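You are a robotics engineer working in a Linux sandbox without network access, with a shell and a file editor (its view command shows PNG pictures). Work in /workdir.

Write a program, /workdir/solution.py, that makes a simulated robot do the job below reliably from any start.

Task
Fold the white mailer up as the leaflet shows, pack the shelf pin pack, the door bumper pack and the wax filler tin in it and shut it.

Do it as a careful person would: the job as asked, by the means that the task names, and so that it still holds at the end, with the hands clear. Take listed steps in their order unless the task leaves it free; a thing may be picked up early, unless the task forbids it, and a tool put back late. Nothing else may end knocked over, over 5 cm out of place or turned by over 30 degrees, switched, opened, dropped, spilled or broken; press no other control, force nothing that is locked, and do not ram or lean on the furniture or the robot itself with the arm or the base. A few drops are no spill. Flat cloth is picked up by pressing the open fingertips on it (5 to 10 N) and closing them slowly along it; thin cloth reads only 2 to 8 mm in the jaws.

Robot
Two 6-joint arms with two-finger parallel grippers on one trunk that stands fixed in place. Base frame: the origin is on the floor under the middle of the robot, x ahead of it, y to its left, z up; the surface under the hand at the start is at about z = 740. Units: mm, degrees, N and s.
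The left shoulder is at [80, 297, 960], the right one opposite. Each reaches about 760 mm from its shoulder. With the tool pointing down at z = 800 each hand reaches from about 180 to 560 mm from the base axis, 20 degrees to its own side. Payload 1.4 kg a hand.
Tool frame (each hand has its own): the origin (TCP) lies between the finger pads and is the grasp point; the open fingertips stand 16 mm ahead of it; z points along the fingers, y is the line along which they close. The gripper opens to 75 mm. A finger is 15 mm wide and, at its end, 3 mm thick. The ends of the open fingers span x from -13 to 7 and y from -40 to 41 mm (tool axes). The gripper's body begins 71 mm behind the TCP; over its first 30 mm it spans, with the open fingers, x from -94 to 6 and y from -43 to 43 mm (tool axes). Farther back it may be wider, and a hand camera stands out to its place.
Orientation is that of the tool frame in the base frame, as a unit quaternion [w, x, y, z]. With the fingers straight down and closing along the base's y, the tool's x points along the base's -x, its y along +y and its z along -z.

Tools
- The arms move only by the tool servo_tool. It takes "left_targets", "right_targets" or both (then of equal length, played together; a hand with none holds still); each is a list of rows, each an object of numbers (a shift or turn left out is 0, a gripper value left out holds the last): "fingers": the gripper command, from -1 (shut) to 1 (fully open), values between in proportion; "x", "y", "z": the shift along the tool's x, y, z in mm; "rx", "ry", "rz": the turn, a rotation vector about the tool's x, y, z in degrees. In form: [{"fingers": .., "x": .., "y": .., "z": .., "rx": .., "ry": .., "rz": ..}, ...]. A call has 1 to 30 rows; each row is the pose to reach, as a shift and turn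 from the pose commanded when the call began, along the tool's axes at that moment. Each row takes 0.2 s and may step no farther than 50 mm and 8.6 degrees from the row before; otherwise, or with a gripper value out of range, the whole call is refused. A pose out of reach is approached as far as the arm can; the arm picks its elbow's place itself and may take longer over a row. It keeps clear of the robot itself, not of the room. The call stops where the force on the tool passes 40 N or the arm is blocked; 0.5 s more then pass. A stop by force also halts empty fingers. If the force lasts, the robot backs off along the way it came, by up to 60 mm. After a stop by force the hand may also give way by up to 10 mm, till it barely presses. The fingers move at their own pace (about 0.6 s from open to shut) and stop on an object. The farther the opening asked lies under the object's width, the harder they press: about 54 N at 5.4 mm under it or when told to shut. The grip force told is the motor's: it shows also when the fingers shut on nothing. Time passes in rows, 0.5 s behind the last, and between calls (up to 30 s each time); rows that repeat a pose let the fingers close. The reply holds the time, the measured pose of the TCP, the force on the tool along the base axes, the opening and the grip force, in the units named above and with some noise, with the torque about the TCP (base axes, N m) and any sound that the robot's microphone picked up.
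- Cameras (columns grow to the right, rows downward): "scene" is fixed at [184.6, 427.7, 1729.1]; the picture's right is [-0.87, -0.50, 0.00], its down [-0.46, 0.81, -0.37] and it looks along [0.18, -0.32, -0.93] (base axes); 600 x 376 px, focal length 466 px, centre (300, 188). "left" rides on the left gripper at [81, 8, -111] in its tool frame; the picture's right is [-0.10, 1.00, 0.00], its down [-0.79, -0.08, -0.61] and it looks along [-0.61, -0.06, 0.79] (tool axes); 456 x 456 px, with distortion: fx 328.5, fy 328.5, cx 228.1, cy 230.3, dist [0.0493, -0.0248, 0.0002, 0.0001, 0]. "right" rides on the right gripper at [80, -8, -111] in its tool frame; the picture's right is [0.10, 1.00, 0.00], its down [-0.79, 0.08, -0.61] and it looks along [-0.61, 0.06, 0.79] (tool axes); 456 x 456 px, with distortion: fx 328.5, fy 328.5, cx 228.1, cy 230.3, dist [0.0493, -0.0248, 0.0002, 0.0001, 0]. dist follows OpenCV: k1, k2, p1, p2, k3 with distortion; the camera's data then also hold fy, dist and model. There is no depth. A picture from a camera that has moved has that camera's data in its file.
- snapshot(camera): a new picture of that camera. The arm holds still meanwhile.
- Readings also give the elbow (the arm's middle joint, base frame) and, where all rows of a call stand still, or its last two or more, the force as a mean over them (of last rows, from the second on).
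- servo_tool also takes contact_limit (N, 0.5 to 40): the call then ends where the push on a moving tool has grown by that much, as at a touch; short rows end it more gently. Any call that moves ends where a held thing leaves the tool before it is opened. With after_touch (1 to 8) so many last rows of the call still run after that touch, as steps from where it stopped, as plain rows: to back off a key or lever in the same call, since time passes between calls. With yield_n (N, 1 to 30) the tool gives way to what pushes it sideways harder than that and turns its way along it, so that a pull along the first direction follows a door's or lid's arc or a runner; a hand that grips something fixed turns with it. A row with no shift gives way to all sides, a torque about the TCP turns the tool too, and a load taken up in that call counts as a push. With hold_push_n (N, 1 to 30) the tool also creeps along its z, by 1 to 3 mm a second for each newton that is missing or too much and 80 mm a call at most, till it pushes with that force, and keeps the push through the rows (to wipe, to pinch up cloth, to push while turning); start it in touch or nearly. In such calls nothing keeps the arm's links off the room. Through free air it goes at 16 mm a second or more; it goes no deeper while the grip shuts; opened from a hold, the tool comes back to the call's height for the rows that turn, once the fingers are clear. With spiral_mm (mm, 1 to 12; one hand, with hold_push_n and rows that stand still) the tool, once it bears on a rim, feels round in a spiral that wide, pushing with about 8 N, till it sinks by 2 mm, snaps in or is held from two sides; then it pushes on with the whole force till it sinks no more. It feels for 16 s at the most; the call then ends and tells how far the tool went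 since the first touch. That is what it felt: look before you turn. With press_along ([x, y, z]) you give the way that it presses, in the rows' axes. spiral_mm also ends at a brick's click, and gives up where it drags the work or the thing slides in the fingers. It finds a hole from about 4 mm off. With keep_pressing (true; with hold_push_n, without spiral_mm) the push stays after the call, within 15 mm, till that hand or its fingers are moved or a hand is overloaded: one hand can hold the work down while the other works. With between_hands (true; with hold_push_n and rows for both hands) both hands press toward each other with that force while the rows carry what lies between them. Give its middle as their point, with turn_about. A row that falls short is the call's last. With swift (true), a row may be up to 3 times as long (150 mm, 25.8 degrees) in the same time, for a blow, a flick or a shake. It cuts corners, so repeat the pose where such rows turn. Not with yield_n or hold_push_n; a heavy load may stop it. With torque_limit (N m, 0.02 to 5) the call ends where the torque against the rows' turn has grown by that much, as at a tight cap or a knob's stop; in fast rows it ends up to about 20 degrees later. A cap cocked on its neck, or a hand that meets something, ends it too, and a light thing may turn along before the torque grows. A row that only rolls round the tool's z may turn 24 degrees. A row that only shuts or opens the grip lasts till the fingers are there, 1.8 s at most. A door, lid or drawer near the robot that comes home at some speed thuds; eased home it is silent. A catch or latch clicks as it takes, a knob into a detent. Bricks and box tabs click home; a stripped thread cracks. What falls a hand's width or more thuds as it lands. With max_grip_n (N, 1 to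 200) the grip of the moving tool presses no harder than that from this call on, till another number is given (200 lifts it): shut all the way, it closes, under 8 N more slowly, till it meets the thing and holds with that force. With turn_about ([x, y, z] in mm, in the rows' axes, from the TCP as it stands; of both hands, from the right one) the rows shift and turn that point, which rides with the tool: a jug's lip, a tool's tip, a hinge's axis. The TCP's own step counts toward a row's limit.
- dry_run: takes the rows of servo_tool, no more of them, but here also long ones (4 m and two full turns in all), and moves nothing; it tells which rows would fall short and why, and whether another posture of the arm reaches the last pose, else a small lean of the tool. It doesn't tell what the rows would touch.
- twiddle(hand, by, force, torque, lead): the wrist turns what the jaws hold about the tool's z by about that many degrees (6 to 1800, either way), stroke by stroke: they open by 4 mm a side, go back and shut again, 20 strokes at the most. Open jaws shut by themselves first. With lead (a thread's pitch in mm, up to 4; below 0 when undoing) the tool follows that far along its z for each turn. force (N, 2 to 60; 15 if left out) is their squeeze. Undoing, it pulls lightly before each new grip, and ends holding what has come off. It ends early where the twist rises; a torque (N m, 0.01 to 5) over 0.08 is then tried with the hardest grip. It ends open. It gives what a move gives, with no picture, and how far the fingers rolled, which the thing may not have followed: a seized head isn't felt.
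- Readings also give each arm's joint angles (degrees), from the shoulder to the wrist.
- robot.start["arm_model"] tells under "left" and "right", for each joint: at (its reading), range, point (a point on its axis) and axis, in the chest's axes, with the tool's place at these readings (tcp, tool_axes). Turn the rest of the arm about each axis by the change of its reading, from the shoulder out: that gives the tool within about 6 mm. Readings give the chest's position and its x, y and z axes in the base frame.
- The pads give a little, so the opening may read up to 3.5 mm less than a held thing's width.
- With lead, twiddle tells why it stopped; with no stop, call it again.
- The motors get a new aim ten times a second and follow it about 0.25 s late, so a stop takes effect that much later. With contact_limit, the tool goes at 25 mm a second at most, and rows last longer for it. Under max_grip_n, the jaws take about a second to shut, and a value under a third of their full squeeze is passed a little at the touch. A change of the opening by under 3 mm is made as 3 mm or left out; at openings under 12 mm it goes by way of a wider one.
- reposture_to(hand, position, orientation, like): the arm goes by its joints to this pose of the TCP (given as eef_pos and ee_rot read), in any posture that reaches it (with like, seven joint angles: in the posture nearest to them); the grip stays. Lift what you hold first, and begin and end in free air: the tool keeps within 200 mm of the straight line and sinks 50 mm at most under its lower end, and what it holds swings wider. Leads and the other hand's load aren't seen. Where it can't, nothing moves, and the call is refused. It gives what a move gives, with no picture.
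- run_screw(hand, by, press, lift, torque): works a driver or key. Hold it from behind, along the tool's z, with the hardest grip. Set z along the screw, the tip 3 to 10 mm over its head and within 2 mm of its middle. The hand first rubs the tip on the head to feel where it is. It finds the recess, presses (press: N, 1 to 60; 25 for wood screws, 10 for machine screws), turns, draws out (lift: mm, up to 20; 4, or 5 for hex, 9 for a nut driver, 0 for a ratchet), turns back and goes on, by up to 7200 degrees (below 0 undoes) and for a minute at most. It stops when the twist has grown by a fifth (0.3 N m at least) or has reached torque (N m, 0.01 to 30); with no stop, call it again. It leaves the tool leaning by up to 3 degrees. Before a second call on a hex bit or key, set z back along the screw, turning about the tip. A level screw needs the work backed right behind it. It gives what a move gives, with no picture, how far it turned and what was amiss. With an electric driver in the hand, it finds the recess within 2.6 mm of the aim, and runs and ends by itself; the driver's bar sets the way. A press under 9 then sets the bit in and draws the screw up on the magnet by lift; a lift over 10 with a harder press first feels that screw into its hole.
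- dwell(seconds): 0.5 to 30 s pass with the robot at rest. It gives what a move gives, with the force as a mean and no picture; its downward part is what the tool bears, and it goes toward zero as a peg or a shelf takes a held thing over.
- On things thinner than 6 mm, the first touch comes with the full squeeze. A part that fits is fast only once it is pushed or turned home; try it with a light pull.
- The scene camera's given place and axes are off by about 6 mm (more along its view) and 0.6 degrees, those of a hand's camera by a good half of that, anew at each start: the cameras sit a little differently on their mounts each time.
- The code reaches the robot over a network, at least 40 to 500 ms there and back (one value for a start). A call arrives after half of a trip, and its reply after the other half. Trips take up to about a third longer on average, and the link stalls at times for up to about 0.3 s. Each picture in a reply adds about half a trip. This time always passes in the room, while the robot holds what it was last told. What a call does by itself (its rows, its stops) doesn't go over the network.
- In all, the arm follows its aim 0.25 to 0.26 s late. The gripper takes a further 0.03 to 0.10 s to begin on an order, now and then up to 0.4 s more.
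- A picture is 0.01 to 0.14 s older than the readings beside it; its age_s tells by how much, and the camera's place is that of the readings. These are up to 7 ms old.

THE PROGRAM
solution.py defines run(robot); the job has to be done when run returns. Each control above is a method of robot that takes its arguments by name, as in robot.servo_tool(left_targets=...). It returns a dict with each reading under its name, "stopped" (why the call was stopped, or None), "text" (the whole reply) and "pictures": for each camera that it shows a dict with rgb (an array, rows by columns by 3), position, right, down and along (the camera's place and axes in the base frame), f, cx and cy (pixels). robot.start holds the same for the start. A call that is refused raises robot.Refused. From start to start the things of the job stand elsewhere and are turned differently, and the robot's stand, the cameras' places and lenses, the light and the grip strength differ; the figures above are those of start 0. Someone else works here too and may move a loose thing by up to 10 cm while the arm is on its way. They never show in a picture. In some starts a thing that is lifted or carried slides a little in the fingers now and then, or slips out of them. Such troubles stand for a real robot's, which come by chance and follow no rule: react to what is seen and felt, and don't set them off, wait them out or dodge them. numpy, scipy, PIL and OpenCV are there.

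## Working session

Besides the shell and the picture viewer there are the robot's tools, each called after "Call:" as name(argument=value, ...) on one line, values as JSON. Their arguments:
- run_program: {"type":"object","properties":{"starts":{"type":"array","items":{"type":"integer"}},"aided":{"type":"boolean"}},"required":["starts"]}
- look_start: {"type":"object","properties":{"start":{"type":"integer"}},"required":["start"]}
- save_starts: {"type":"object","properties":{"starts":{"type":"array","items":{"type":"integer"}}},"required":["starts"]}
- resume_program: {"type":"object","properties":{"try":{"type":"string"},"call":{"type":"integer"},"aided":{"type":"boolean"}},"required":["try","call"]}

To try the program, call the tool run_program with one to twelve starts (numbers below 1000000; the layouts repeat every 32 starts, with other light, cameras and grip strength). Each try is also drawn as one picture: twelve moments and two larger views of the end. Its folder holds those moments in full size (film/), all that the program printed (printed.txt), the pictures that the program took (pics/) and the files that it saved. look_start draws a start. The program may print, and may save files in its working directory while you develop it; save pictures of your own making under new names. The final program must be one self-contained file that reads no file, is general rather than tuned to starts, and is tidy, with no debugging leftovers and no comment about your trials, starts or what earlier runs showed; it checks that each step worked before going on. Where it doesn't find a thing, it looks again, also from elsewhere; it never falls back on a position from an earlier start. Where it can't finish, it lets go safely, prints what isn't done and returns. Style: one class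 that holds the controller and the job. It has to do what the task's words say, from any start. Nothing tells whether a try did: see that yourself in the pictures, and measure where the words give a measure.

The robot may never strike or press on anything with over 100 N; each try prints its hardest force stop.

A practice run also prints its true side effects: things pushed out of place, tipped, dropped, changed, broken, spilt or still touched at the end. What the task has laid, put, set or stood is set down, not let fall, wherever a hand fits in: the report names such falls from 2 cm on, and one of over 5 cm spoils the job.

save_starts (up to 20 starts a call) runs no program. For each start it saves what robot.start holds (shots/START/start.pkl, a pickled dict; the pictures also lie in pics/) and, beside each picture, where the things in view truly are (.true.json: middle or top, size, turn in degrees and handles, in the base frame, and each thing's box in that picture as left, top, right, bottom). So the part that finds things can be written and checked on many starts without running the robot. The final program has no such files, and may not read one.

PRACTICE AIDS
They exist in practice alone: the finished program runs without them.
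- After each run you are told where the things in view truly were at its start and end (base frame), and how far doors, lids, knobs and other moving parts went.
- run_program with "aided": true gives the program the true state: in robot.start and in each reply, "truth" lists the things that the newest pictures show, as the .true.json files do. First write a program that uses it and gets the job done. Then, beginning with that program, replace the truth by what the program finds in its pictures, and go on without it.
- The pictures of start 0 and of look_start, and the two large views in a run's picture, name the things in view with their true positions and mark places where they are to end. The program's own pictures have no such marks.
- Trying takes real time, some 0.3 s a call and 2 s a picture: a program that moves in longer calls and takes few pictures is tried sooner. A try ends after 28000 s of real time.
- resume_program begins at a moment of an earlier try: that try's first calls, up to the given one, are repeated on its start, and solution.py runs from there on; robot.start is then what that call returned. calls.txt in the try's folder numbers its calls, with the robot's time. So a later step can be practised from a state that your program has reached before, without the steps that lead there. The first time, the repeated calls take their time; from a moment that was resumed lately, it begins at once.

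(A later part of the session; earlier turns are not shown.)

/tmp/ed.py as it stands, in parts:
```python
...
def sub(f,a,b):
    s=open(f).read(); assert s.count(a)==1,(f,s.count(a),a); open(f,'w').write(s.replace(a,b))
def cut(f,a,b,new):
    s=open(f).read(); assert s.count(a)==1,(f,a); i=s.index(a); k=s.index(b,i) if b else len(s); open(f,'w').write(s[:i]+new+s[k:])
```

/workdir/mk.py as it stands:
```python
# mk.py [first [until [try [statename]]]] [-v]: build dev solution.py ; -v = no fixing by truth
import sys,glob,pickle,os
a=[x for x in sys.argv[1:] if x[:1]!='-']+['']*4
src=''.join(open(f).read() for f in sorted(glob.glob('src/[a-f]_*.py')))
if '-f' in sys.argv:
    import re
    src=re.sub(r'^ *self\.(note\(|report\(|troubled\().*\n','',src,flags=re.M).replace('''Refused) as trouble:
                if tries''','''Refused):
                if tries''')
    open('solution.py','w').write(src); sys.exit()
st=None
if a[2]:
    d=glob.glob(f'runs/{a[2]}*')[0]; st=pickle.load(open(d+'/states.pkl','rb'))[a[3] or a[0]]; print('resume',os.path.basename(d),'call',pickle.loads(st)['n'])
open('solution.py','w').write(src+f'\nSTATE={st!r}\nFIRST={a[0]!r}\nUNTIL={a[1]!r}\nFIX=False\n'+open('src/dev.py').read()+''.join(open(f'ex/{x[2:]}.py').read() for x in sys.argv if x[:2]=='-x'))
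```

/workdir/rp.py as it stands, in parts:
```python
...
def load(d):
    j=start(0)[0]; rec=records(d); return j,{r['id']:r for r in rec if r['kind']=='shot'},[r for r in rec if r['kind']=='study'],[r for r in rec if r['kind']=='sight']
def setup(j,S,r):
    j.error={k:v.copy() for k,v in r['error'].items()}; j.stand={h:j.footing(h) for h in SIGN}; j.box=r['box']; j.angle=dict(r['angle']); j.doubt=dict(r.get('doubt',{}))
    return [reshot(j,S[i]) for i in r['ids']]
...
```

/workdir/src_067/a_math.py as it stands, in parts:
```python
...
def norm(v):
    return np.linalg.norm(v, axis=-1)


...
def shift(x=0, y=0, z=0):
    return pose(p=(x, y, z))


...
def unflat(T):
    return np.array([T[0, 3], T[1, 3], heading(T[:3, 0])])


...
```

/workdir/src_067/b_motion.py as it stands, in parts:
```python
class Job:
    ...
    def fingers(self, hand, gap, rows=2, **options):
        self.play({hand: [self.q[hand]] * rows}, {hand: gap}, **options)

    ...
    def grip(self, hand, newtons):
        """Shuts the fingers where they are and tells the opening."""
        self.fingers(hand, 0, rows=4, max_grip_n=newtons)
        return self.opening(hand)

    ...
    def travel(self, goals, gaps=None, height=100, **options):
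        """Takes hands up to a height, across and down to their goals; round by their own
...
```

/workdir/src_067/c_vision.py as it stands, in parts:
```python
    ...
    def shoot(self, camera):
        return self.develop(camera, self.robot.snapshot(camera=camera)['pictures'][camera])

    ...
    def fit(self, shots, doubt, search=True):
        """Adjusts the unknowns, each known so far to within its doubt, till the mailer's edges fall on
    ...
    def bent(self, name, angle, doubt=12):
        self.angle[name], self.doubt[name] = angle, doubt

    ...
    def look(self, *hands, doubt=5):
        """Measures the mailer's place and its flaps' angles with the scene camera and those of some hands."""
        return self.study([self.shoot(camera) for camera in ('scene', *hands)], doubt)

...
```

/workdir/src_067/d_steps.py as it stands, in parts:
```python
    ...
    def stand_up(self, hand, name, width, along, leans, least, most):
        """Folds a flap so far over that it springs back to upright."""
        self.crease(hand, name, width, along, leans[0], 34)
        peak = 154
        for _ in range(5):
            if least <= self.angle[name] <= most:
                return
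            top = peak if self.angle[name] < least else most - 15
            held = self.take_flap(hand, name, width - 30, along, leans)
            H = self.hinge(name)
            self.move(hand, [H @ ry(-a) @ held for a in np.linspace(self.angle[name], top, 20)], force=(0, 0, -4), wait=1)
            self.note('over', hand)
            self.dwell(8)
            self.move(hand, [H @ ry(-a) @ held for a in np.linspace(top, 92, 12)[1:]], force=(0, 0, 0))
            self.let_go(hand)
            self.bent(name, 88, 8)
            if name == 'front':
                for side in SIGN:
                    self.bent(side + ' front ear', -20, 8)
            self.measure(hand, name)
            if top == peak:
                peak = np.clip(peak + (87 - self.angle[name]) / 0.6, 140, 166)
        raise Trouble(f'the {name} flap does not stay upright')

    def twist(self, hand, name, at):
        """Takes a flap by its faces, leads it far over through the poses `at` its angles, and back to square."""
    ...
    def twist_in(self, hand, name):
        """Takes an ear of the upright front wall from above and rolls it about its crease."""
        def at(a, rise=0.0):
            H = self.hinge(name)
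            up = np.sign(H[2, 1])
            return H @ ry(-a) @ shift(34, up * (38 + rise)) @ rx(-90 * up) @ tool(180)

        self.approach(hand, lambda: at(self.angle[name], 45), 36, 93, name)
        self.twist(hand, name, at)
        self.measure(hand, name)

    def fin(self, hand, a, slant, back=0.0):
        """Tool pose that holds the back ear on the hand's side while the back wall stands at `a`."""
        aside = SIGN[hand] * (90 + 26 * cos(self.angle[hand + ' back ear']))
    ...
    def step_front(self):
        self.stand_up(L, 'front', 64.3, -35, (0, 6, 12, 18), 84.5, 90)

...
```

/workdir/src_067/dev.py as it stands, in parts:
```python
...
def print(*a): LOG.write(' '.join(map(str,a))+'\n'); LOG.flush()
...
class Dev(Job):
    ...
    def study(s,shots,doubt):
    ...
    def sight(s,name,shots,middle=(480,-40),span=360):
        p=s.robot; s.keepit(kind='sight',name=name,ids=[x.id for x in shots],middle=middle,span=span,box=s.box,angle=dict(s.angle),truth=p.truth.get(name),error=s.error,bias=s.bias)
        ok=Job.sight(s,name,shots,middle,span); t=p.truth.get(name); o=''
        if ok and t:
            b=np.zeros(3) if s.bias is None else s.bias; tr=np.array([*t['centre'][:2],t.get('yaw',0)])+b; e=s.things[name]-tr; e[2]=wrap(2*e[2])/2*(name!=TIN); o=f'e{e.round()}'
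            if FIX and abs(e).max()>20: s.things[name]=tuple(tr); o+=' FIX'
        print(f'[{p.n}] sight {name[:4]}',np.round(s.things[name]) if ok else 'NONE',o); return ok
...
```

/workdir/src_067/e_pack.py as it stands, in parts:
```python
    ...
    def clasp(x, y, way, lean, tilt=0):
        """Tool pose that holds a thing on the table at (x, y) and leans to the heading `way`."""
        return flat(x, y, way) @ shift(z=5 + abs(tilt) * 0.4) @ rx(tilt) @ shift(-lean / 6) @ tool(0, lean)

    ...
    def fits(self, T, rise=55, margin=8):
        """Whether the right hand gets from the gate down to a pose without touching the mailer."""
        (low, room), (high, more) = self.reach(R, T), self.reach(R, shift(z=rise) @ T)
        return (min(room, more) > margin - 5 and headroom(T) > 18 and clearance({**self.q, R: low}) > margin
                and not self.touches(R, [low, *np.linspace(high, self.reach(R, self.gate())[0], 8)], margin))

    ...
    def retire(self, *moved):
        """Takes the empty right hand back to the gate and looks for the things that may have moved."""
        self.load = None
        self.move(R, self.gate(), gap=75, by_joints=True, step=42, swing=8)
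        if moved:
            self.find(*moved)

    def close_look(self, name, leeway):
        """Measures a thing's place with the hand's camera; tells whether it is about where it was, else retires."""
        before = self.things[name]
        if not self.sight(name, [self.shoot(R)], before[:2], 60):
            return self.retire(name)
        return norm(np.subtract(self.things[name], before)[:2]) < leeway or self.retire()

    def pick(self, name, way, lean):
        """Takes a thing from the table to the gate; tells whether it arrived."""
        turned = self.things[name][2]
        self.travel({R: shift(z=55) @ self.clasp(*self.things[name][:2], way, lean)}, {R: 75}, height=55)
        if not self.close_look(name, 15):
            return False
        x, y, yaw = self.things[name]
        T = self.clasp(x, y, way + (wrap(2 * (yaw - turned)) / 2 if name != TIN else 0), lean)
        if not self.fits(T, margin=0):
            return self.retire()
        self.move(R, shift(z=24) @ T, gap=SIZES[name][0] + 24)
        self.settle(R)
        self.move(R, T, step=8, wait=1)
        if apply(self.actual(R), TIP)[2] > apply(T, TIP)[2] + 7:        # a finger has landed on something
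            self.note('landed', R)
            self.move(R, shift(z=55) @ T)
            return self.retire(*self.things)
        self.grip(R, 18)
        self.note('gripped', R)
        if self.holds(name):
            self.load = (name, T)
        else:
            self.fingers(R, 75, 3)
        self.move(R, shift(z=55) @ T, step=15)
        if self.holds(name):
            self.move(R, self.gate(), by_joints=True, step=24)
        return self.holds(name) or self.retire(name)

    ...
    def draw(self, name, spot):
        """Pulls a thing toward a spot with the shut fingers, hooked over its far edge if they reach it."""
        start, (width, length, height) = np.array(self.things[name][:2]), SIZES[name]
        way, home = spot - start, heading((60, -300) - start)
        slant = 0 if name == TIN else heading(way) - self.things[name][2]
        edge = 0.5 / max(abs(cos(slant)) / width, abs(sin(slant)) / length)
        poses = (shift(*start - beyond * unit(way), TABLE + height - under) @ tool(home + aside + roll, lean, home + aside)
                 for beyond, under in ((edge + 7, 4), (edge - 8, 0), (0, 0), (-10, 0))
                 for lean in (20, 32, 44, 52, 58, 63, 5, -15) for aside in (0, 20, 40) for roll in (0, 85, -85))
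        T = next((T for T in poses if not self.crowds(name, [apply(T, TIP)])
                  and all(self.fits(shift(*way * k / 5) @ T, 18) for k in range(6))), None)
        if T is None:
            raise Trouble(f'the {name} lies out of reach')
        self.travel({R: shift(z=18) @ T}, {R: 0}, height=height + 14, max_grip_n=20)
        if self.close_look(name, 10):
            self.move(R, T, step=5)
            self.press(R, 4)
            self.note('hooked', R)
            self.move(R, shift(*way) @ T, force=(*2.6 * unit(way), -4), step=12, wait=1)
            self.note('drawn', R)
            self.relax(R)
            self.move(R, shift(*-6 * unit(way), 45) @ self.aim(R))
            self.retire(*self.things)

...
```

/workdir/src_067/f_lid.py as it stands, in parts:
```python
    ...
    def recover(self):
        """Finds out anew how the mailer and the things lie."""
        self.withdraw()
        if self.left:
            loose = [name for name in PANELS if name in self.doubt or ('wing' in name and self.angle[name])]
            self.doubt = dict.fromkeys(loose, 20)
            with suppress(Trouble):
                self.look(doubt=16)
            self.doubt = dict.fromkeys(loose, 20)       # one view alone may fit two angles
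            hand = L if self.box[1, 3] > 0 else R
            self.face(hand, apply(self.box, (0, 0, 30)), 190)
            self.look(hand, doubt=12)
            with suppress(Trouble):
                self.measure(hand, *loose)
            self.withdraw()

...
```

```bash
cd /workdir && sed -n '/== wings/,$p' runs/067_start230/log.txt | cut -c1-190 | head -110
```

```text
== wings [511] t=899
[514] look take_wall 0.66  B(392,123,-89,0)
[516] gripped r [92 -15 40] e[3 -1 -5] F[1 -1 2] g8.9/37
[522] look step_wings 0.72  B(372,-14,-81,0) rt:77 ri:102
[525] look pin 0.73 e[ 2.8 -1.7  0.7] 
[530] pinned l [-79 -32 69] e[1 2 0] F[0 -1 10] g0.0/42
[534] look fold_wing 0.63 
[536] gripped r [116 66 144] e[-1 0 -4] F[0 0 0] g2.2/34 back:90
[537] over r [50 49 146] e[1 0 -3] F[4 -5 -1] g2.3/34 lid:-3 tuck:-14 rw:152
[543] look fold_wing 0.61 e[-1.2  2.1 -0.7] tuck=2(+4~2) rw=90(-0~2)  lid:-1 tuck:-1 rw:90
[549] look take_wall 0.76 e[ 3.7 -0.9  0.3] tuck=2(+4~2) 
[551] gripped l [-90 -22 40] e[0 -8 -6] F[0 1 2] g8.9/37
[557] look step_wings 0.72 e[ 4.1 -0.1  0.7] tuck=2(+4~2)  B(376,32,-96,0) lt:78 li:102
[560] look pin 0.58 e[0.5 3.5 0.3] 
[565] pinned r [81 -35 68] e[1 -1 -1] F[-2 0 8] g0.0/2
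[569] look fold_wing 0.68 tuck=2(+4~2) 
[571] gripped l [-114 64 138] e[4 -2 -10] F[-1 1 2] g2.3/34 B(373,31,-94,0) lw:-2 lid:-4
[572] over l [-54 44 145] e[-5 -5 -4] F[-4 -3 -2] g2.3/33 B(371,33,-93,2) lw:149 tuck:-18
[578] look fold_wing 0.77 e[ 3.2 -1.2 -1.3] tuck=2(+9~2) lw=90(+1~2)  B(370,32,-92,1) lw:88 lid:-1 tuck:-7
== tuck [578] t=1021
[582] look step_tuck 0.77 e[ 3.2 -2.8 -0.4] tuck=-2(+5~2) 
[584] gripped l [6 69 220] e[6 -3 -4] F[-2 -3 0] g2.2/34 tuck:-5
[585] over l [4 51 192] e[4 -3 1] F[0 -2 4] g2.2/34 back:87 lid:-7 tuck:85
  [585] TROUBLE injected over @ note:2071 step_tuck:1760
[588] then l [4 51 192] e[4 -3 1] F[0 -2 4] g2.2/34
[588] then r [74 -36 68] e[2 0 -1] F[-2 0 8] g0.0/2
[606] look recover 0.76 e[ 2.1  1.2 -0.8] lid=0(+0~2)? tuck=16(+0~2)? rw=90(+0~20)? lw=90(+0~20)?  B(367,23,-93,0) back:89 lw:53 lid:-1 tuck:46
[609] look recover 0.80 e[ 2.5 -0.9  0.1] lid=-1(+0~2) tuck=45(-2~2) rw=90(-0~2) lw=54(+1~2) 
[611] look recover 0.80 e[ 2.6 -0.9  0.1] 
[623] look take_wall 0.44 e[-6.4  5.5  2.9]  B(370,3,-98,0) lid:2
[627] look take_wall 0.54 e[ 3.5 -2.   0.2] 
[631] look take_wall 0.56 e[ 4.9 -1.   0.4] lid=4(+5~2)  lid:-1 tuck:45
[633] gripped l [-92 -19 38] e[-2 -5 -7] F[1 0 3] g8.8/36 B(388,2,-99,0)
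[639] look step_wings 0.74 e[ 2.5 -0.7 -0. ] lid=4(+5~2) lt=80(+4~0) li=100(-4~0)  B(389,28,-97,0) lt:76 li:104
[642] look pin 0.59 e[ 2.7  2.7 -1.5] lt=80(+4~0) li=100(-4~0) 
[647] pinned r [80 -35 68] e[0 -1 -1] F[1 -1 11] g0.0/24
[651] look fold_wing 0.67 e[ 6.8 -0.7 -1.5] lt=80(+4~0) lw=56(+2~2) 
[654] look fold_wing 0.62 e[ 3.1  1.2 -0.3] lt=80(+4~0) 
[656] gripped l [-103 28 138] e[0 -5 -11] F[0 -1 0] g2.3/34
[657] over l [-52 36 140] e[-3 -10 -8] F[-2 -2 -3] g2.5/30 B(380,27,-92,0) lw:145 lid:-6 tuck:-6 rt:89 ri:91
[663] look fold_wing 0.67 e[-1.5  1.8 -3.3] tuck=43(+37~2) rt=80(-9~0) ri=100(+9~0) lt=80(+4~0) lw=85(+0~2)  B(382,26,-93,0) lw:85 lid:-1 tuck:7
== lid [663] t=1153
[669] (10, np.float64(51.29364014798152), np.float64(-21.26119553829336), 14) l [3 32 203] e[3 0 -2] F[1 4 2] g40.3/0
[670] (18, 140, 36) l [-5 20 137] e[-5 -4 -11] F[0 -3 -1] g25.9/0 lid:-5
[671] (36, 132, 36) l [-4 -10 123] e[-4 -8 -10] F[0 2 0] g31.8/0 lid:-1
[674] (62, 128, 36) l [-8 -42 80] e[-8 -16 -18] F[1 2 1] g31.8/0
[675] (74, 112, 36) l [-1 -33 78] e[-1 2 0] F[-1 2 6] g41.2/0 B(383,23,-92,0) front:90
[677] closed in l [-1 -35 79] e[-3 5 1] F[0 2 4] g41.2/0 front:90
[678] released l [-6 -57 72] e[-9 -5 -11] F[0 0 0] g59.0/0 B(351,28,-87,0) front:89
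[679] down l [-5 -63 66] e[-7 -8 -1] F[-3 -1 8] g59.1/0
[681] pressed l [-6 -65 63] e[-9 -9 -4] F[-1 1 20] g59.0/0
  [686] TROUBLE the lid does not stay shut @ step_lid:1861
[689] then l [1 -51 138] e[-1 4 1] F[0 1 -1] g59.0/0
[689] then r [539 -128 204] e[2 1 4] F[2 1 0] g0.0/24
[699] look recover 0.47 e[ 21.6 -37.3   0. ] lid=52(+0~20)? tuck=58(+0~20)? rw=89(+0~20)? lw=85(+0~20)? 
[702] look recover 0.38 e[ 43.1 -69.3  -0.2] lid=52(+53~20) tuck=58(+51~20) rt=80(-8~0) ri=100(+9~0) rw=89(-1~20) lw=85(+1~20) 4s 
[704] look recover 0.44 e[ 43.6 -77.9  -0. ] lid=52(+53~20) tuck=58(+51~20) rt=80(-8~0) ri=100(+9~0) rw=89(-1~20) lw=57(-28~2) 4s 
[707] look recover 0.41 e[ 43.6 -81.7   0.1] lid=52(+53~20) tuck=58(+51~20) rt=80(-8~0) ri=100(+9~0) rw=89(-1~20) lw=57(-28~2) 
[710] look recover 0.48 e[ 45.1 -70.7  -0.9] lid=52(+53~20) tuck=58(+51~20) rt=80(-8~0) ri=100(+9~0) rw=89(-1~20) lw=57(-28~2) 
[713] look recover 0.46 e[ 43.2 -76.1  -0.5] lid=52(+53~20) tuck=58(+51~20) rt=80(-8~0) ri=100(+9~0) rw=48(-42~2) lw=57(-28~2) 
[716] look recover 0.42 e[ 45.8 -76.2   0.8] lid=52(+53~20) tuck=58(+51~20) rt=80(-8~0) ri=100(+9~0) rw=48(-42~2) lw=57(-28~2) 
  [728] TROUBLE the mailer is not to be seen @ study:795 study:2014 look:776 approach:825 step_lid:1845
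[731] then l [10 -13 174] e[10 20 29] F[-3 1 10] g58.4/0 B(356,-16,-104,0) back:91 lid:1 tuck:24
[731] then r [432 -234 201] e[3 -1 1] F[-1 -1 0] g22.0/0
[741] look recover 0.64 e[ 31.6 -43.7   1.4] lid=71(+0~2)? tuck=58(+0~20)? rw=48(+0~20)? lw=57(+0~20)?  tuck:17
[744] look recover 0.49 e[ 26.5 -49.9  -0. ] lid=71(+69~20) tuck=58(+41~20) rt=80(-8~0) ri=100(+9~0) rw=48(-42~20) lw=57(-27~20) 4s  B(358,-8,-103,0)
[746] look recover 0.48 e[ 26.4 -50.   -0.1] lid=71(+69~20) tuck=58(+41~20) rt=80(-8~0) ri=100(+9~0) rw=48(-42~20) lw=57(-27~20) 4s 
[749] look recover 0.52 e[ 29.6 -57.5  -0.4] lid=71(+71~20) tuck=58(+41~20) rt=80(-8~0) ri=100(+9~0) rw=48(-42~20) lw=57(-27~20) 3s  B(366,3,-100,0)
[752] look recover 0.44 e[ 37.2 -44.8  -0.1] lid=71(+72~20) tuck=58(+41~20) rt=80(-8~0) ri=100(+9~0) rw=48(-42~20) lw=57(-27~20) 3s  lid:-1
[755] look recover 0.47 e[ 34.5 -55.3  -2.5] lid=71(+72~20) tuck=58(+41~20) rt=80(-8~0) ri=100(+9~0) rw=41(-49~2) lt=80(+4~0) lw=57(-27~20) 
[758] look recover 0.35 e[ 38.4 -47.7  -0.1] lid=71(+72~20) tuck=58(+41~20) rt=80(-8~0) ri=100(+9~0) rw=41(-49~2) lw=57(-27~20) 3s 
  [770] TROUBLE the mailer is not to be seen @ study:795 study:2014 look:776 approach:825 step_lid:1845
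[773] then l [-1 -42 120] e[-1 4 -1] F[-2 1 3] g58.4/1 B(310,-111,-122,0) lid:5 tuck:19
[773] then r [480 -130 199] e[3 0 -1] F[-1 1 0] g75.0/0
  File study:795 < study:2014 < look:776 < approach:825 < step_lid:1845 < attempt:1912 < run:2053
Trouble('the mailer is not to be seen')
```

View /workdir/runs/067_start230/film.png

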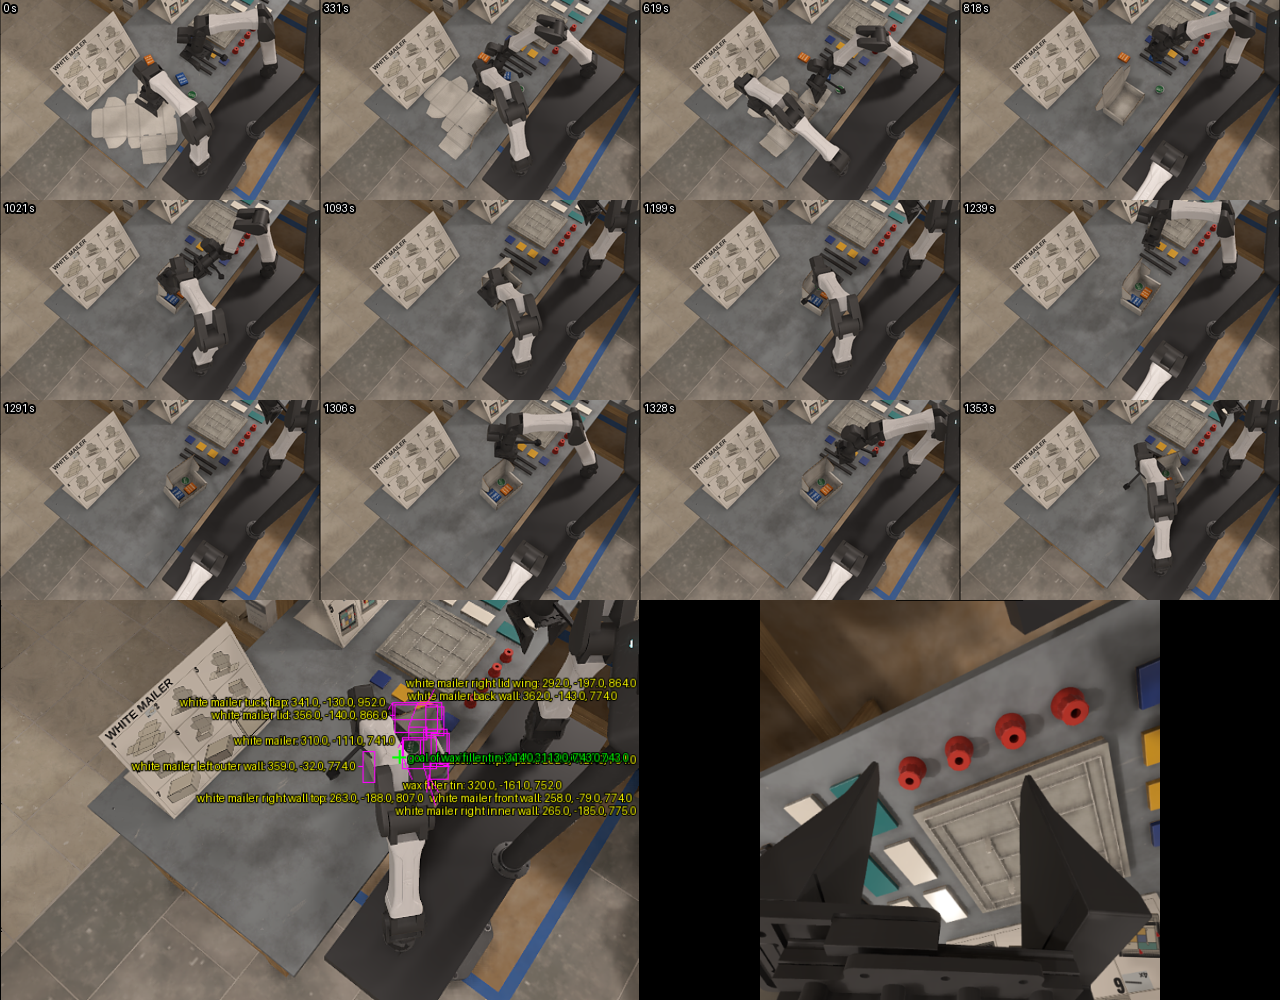

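```bash
cd /workdir && cat ed.py && python3 - <<'E'
from ed import *
cut(E,"    def close_look(self, name, leeway):","    def pick(self, name, way, lean):",'''    def hover(self, name, T, gap, height, leeway):
        """Takes the right hand to a pose over a thing and measures the thing's place from there;
        tells whether it is about where it was, else retires."""
        def go():
            self.fingers(R, gap, 4 if gap < self.gap[R] else 1, max_grip_n=20)
            self.travel({R: T}, height=height)

        before = self.things[name]
        go()
        seen = self.sight(name, [self.shoot(R)], before[:2], 60)
        if not seen:                                    # it is gone, or the fingers hide it
            self.retire(name)
        if norm(np.subtract(self.things[name], before)[:2]) > leeway:
            return self.retire()
        if not seen:
            go()
        return True

''')
sub(E,'''        self.travel({R: shift(z=55) @ self.clasp(*self.things[name][:2], way, lean)}, {R: 75}, height=55)
        if not self.close_look(name, 15):
''','''        if not self.hover(name, shift(z=55) @ self.clasp(*self.things[name][:2], way, lean), 75, 55, 15):
''')
sub(E,'''        self.travel({R: shift(z=18) @ T}, {R: 0}, height=height + 14, max_grip_n=20)
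        if self.close_look(name, 10):
''','''        if self.hover(name, shift(z=22) @ T, 0, height + 22, 10):
''')
sub(D,"top = peak if self.angle[name] < least else most - 15","top = peak if self.angle[name] < least else self.angle[name] - (self.angle[name] - 78) / 0.6")
sub(D,"(0, 6, 12, 18), 84.5, 90)","(0, 6, 12, 18), 84.5, 93)")
sub(F,'''        self.twist(hand, name, at)
        self.look(hand)
''','''        self.twist(hand, name, at)
        if self.angle['tuck'] > 20:                     # the hand has bent it back
            self.bent('tuck', 16)
        self.look(hand)
''')
sub(F,'''            self.doubt = dict.fromkeys(loose, 20)
            with suppress(Trouble):
                self.look(doubt=16)
            self.doubt = dict.fromkeys(loose, 20)       # one view alone may fit two angles
''','''            shots, fits = [self.shoot('scene')], [(0, self.box, self.angle)]
            for lid in (0, 25, 50, 91) if self.angle['lid'] > 10 else [self.angle['lid']]:
                self.box, self.angle, self.doubt = fits[0][1], {**fits[0][2], 'lid': lid}, dict.fromkeys(loose, 20)
                with suppress(Trouble):
                    fits.append((self.study(shots, 16), self.box, self.angle))
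            _, self.box, self.angle = max(fits, key=lambda fit: fit[0])
            self.doubt = dict.fromkeys(loose, 20)       # one view alone may fit two angles
''')
E
grep -n "fits(shift(\*way" src/e_pack.py; cat rp.py | head -30; grep -l "look recover.*lid=\(5\|4\|3\|2\)[0-9]" runs/0[56]*/log.txt
```

```text
A,B,C,D,E,F,V=['/workdir/src/'+x for x in('a_math.py','b_motion.py','c_vision.py','d_steps.py','e_pack.py','f_lid.py','dev.py')]
def sub(f,a,b):
    s=open(f).read(); assert s.count(a)==1,(f,s.count(a),a); open(f,'w').write(s.replace(a,b))
def cut(f,a,b,new):
    s=open(f).read(); assert s.count(a)==1,(f,a); i=s.index(a); k=s.index(b,i) if b else len(s); open(f,'w').write(s[:i]+new+s[k:])
137:                  and all(self.fits(shift(*way * k / 5) @ T, 18) for k in range(6))), None)
# replay recorded looks:  rp.py dir... [-dCALL,CALL draws]
from off import *
def short(n): return ''.join(w[0] for w in n.split()) if ' ' in n else n
def load(d):
    j=start(0)[0]; rec=records(d); return j,{r['id']:r for r in rec if r['kind']=='shot'},[r for r in rec if r['kind']=='study'],[r for r in rec if r['kind']=='sight']
def setup(j,S,r):
    j.error={k:v.copy() for k,v in r['error'].items()}; j.stand={h:j.footing(h) for h in SIGN}; j.box=r['box']; j.angle=dict(r['angle']); j.doubt=dict(r.get('doubt',{}))
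    return [reshot(j,S[i]) for i in r['ids']]
def replay(j,S,r,verbose=True):
    shots=setup(j,S,r); o=''; bad=False
    try: j.study(shots,r['arg'])
    except Trouble: o='LOST'; bad=True
    e=unflat(j.box)-r['B'][:3]-r['bias']; e[2]=wrap(e[2])
    if abs(e).max()>3.2: o+=f' e{e}'; bad=True
    for k in r['doubt']:
        d=j.angle[k]-r['truth'].get(k,np.nan)
        if abs(d)>max(3,j.doubt[k]) or (r['doubt'][k]>4 and j.doubt[k]>4 and k in r['truth']): o+=f' {short(k)}={j.angle[k]:.0f}({d:+.0f}~{j.doubt[k]:.0f})'; bad=True
    if bad and verbose: print(r['ids'][-1][0],r['who'],o)
    return shots,bad
if __name__=='__main__':
    dr=[int(c) for a in sys.argv if a[:2]=='-d' for c in a[2:].split(',')]; ims=[]
    for d in [a for a in sys.argv[1:] if a[0]!='-']:
        j,S,T,_=load(d); print('#',d)
        for r in T:
            if r['bias'] is None or (dr and r['ids'][-1][0] not in dr) or not r['doubt']: continue
            shots,bad=replay(j,S,r)
            if dr: ims+=[draw(j,s,1,f'{s.id}') for s in shots[::-1]]
    if ims: sheet(ims,4,scale=.8 if len(ims)>2 else 1)
runs/054_start107/log.txt
runs/056_start168/log.txt
runs/061_start190/log.txt
runs/062_start190/log.txt
runs/067_start230/log.txt
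```

```bash
cd /workdir && python3 - <<'E'
from ed import *
sub(E,'''            self.fingers(R, gap, 4 if gap < self.gap[R] else 1, max_grip_n=20)
            self.travel({R: T}, height=height)
''','''            if not gap:
                self.grip(R, 20)
            self.travel({R: T}, {R: gap}, height)
''')
sub(E,"self.fits(shift(*way * k / 5) @ T, 18)","self.fits(shift(*way * k / 5) @ T, 22)")
E
cat > t78.py <<'E'
from rp import *
for d in sys.argv[1:]:
    j,S,T,_=load(d)
    for i,r in enumerate(T):
        if r['who']=='recover' and len(r['ids'])==1 and r['angle']['lid']>10:
            out=[]; nxt=T[i+1]
            for lid in (0,25,50,91):
                shots=setup(j,S,r); j.angle['lid']=lid; t0=time.time()
                try: s=j.study(shots,16)
                except Trouble: s=0
                e=unflat(j.box)-nxt['B'][:3]-r['bias']
                out.append(f"{lid}:{s:.2f} e{e.round()} lid={j.angle['lid']:.0f}")
            print(d,r['ids'][0][0],'true',nxt['truth'].get('lid'),nxt['truth'].get('tuck'),' | '.join(out))
E
python3 t78.py 054_start107 056_start168 061_start190 062_start190 067_start230
```

```text
054_start107 590 true None 53.9 0:0.70 e[-0.  0.  1.] lid=0 | 25:0.90 e[-2.  1.  0.] lid=45 | 50:0.89 e[-2.  1.  0.] lid=45 | 91:0.88 e[-2.  1.  0.] lid=45
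054_start107 656 true None None 0:0.00 e[-12.   5.   1.] lid=0 | 25:0.68 e[-15.   4.   1.] lid=25 | 50:0.75 e[-15.   4.   1.] lid=62 | 91:0.75 e[-15.   4.   1.] lid=63
056_start168 624 true 74.3 101.5 0:0.84 e[-1.  1.  1.] lid=0 | 25:0.87 e[-1.  1.  1.] lid=25 | 50:0.88 e[-1.  1.  1.] lid=50 | 91:0.85 e[-1.  1.  1.] lid=91
061_start190 583 true 52.6 58.5 0:0.40 e[-22.   2.  -0.] lid=0 | 25:0.85 e[-3. -0.  0.] lid=55 | 50:0.85 e[-3. -0.  0.] lid=55 | 91:0.85 e[-3. -0.  0.] lid=55
061_start190 633 true 41.7 58.5 0:0.88 e[-1. -1. -0.] lid=42 | 25:0.88 e[-1. -1. -0.] lid=42 | 50:0.88 e[-1. -1. -0.] lid=42 | 91:0.72 e[  2. -17.  -4.] lid=69
062_start190 582 true 52.6 58.5 0:0.35 e[-29.   2.  -0.] lid=0 | 25:0.83 e[-4. -0.  0.] lid=55 | 50:0.82 e[-4. -0.  0.] lid=55 | 91:0.82 e[-4. -0.  0.] lid=55
067_start230 699 true -0.7 7.3 0:0.66 e[0. 2. 0.] lid=0 | 25:0.47 e[ 22. -37.   2.] lid=25 | 50:0.55 e[ 33. -40.   9.] lid=50 | 91:0.43 e[39.  5.  1.] lid=91
067_start230 741 true 1.5 17.0 0:0.00 e[ 39. -40.  17.] lid=0 | 25:0.58 e[ 29. -52.   0.] lid=25 | 50:0.58 e[ 29. -52.   0.] lid=50 | 91:0.59 e[ 26. -68.   1.] lid=60
```

```bash
cd /workdir && python3 mk.py && cat simall.sh && timeout 570 ./simall.sh 32 2>&1 | tail -8
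```

```text
#!/bin/bash
cd /workdir; a=${1:-32}; python3 sim.py $(seq $a $((a+15))) > /tmp/s1 & python3 sim.py $(seq $((a+16)) $((a+31))) > /tmp/s2; wait; cat /tmp/s1 /tmp/s2 | cut -c1-${2:-200} | tr -d "'"
   lid          panel -1 (lower_lid:1847 l tuck body);
#61 ok 1005 y 205 draws 2 fetch [(shel, 475, -80), (shel, 475, -80), (door, 565, -80), (wax, 355, -80)]
   front_ears   clear -0 (twist:1229 );
   lid          panel -1 (lower_lid:1847 l tuck body);
#62 ok 928 y 170 draws 0 fetch []
   lid          panel -1 (lower_lid:1847 l tuck body);
#63 ok 957 y 205 draws 0 fetch [(door, 525, -124)]
   lid          panel -1 (lower_lid:1847 l tuck body);
```

```bash
cd /workdir && cat /tmp/s1 /tmp/s2 | grep -c " ok "; cat /tmp/s1 /tmp/s2 | grep "^#" | grep -v " ok " | cut -c1-200
```

```text
32
```

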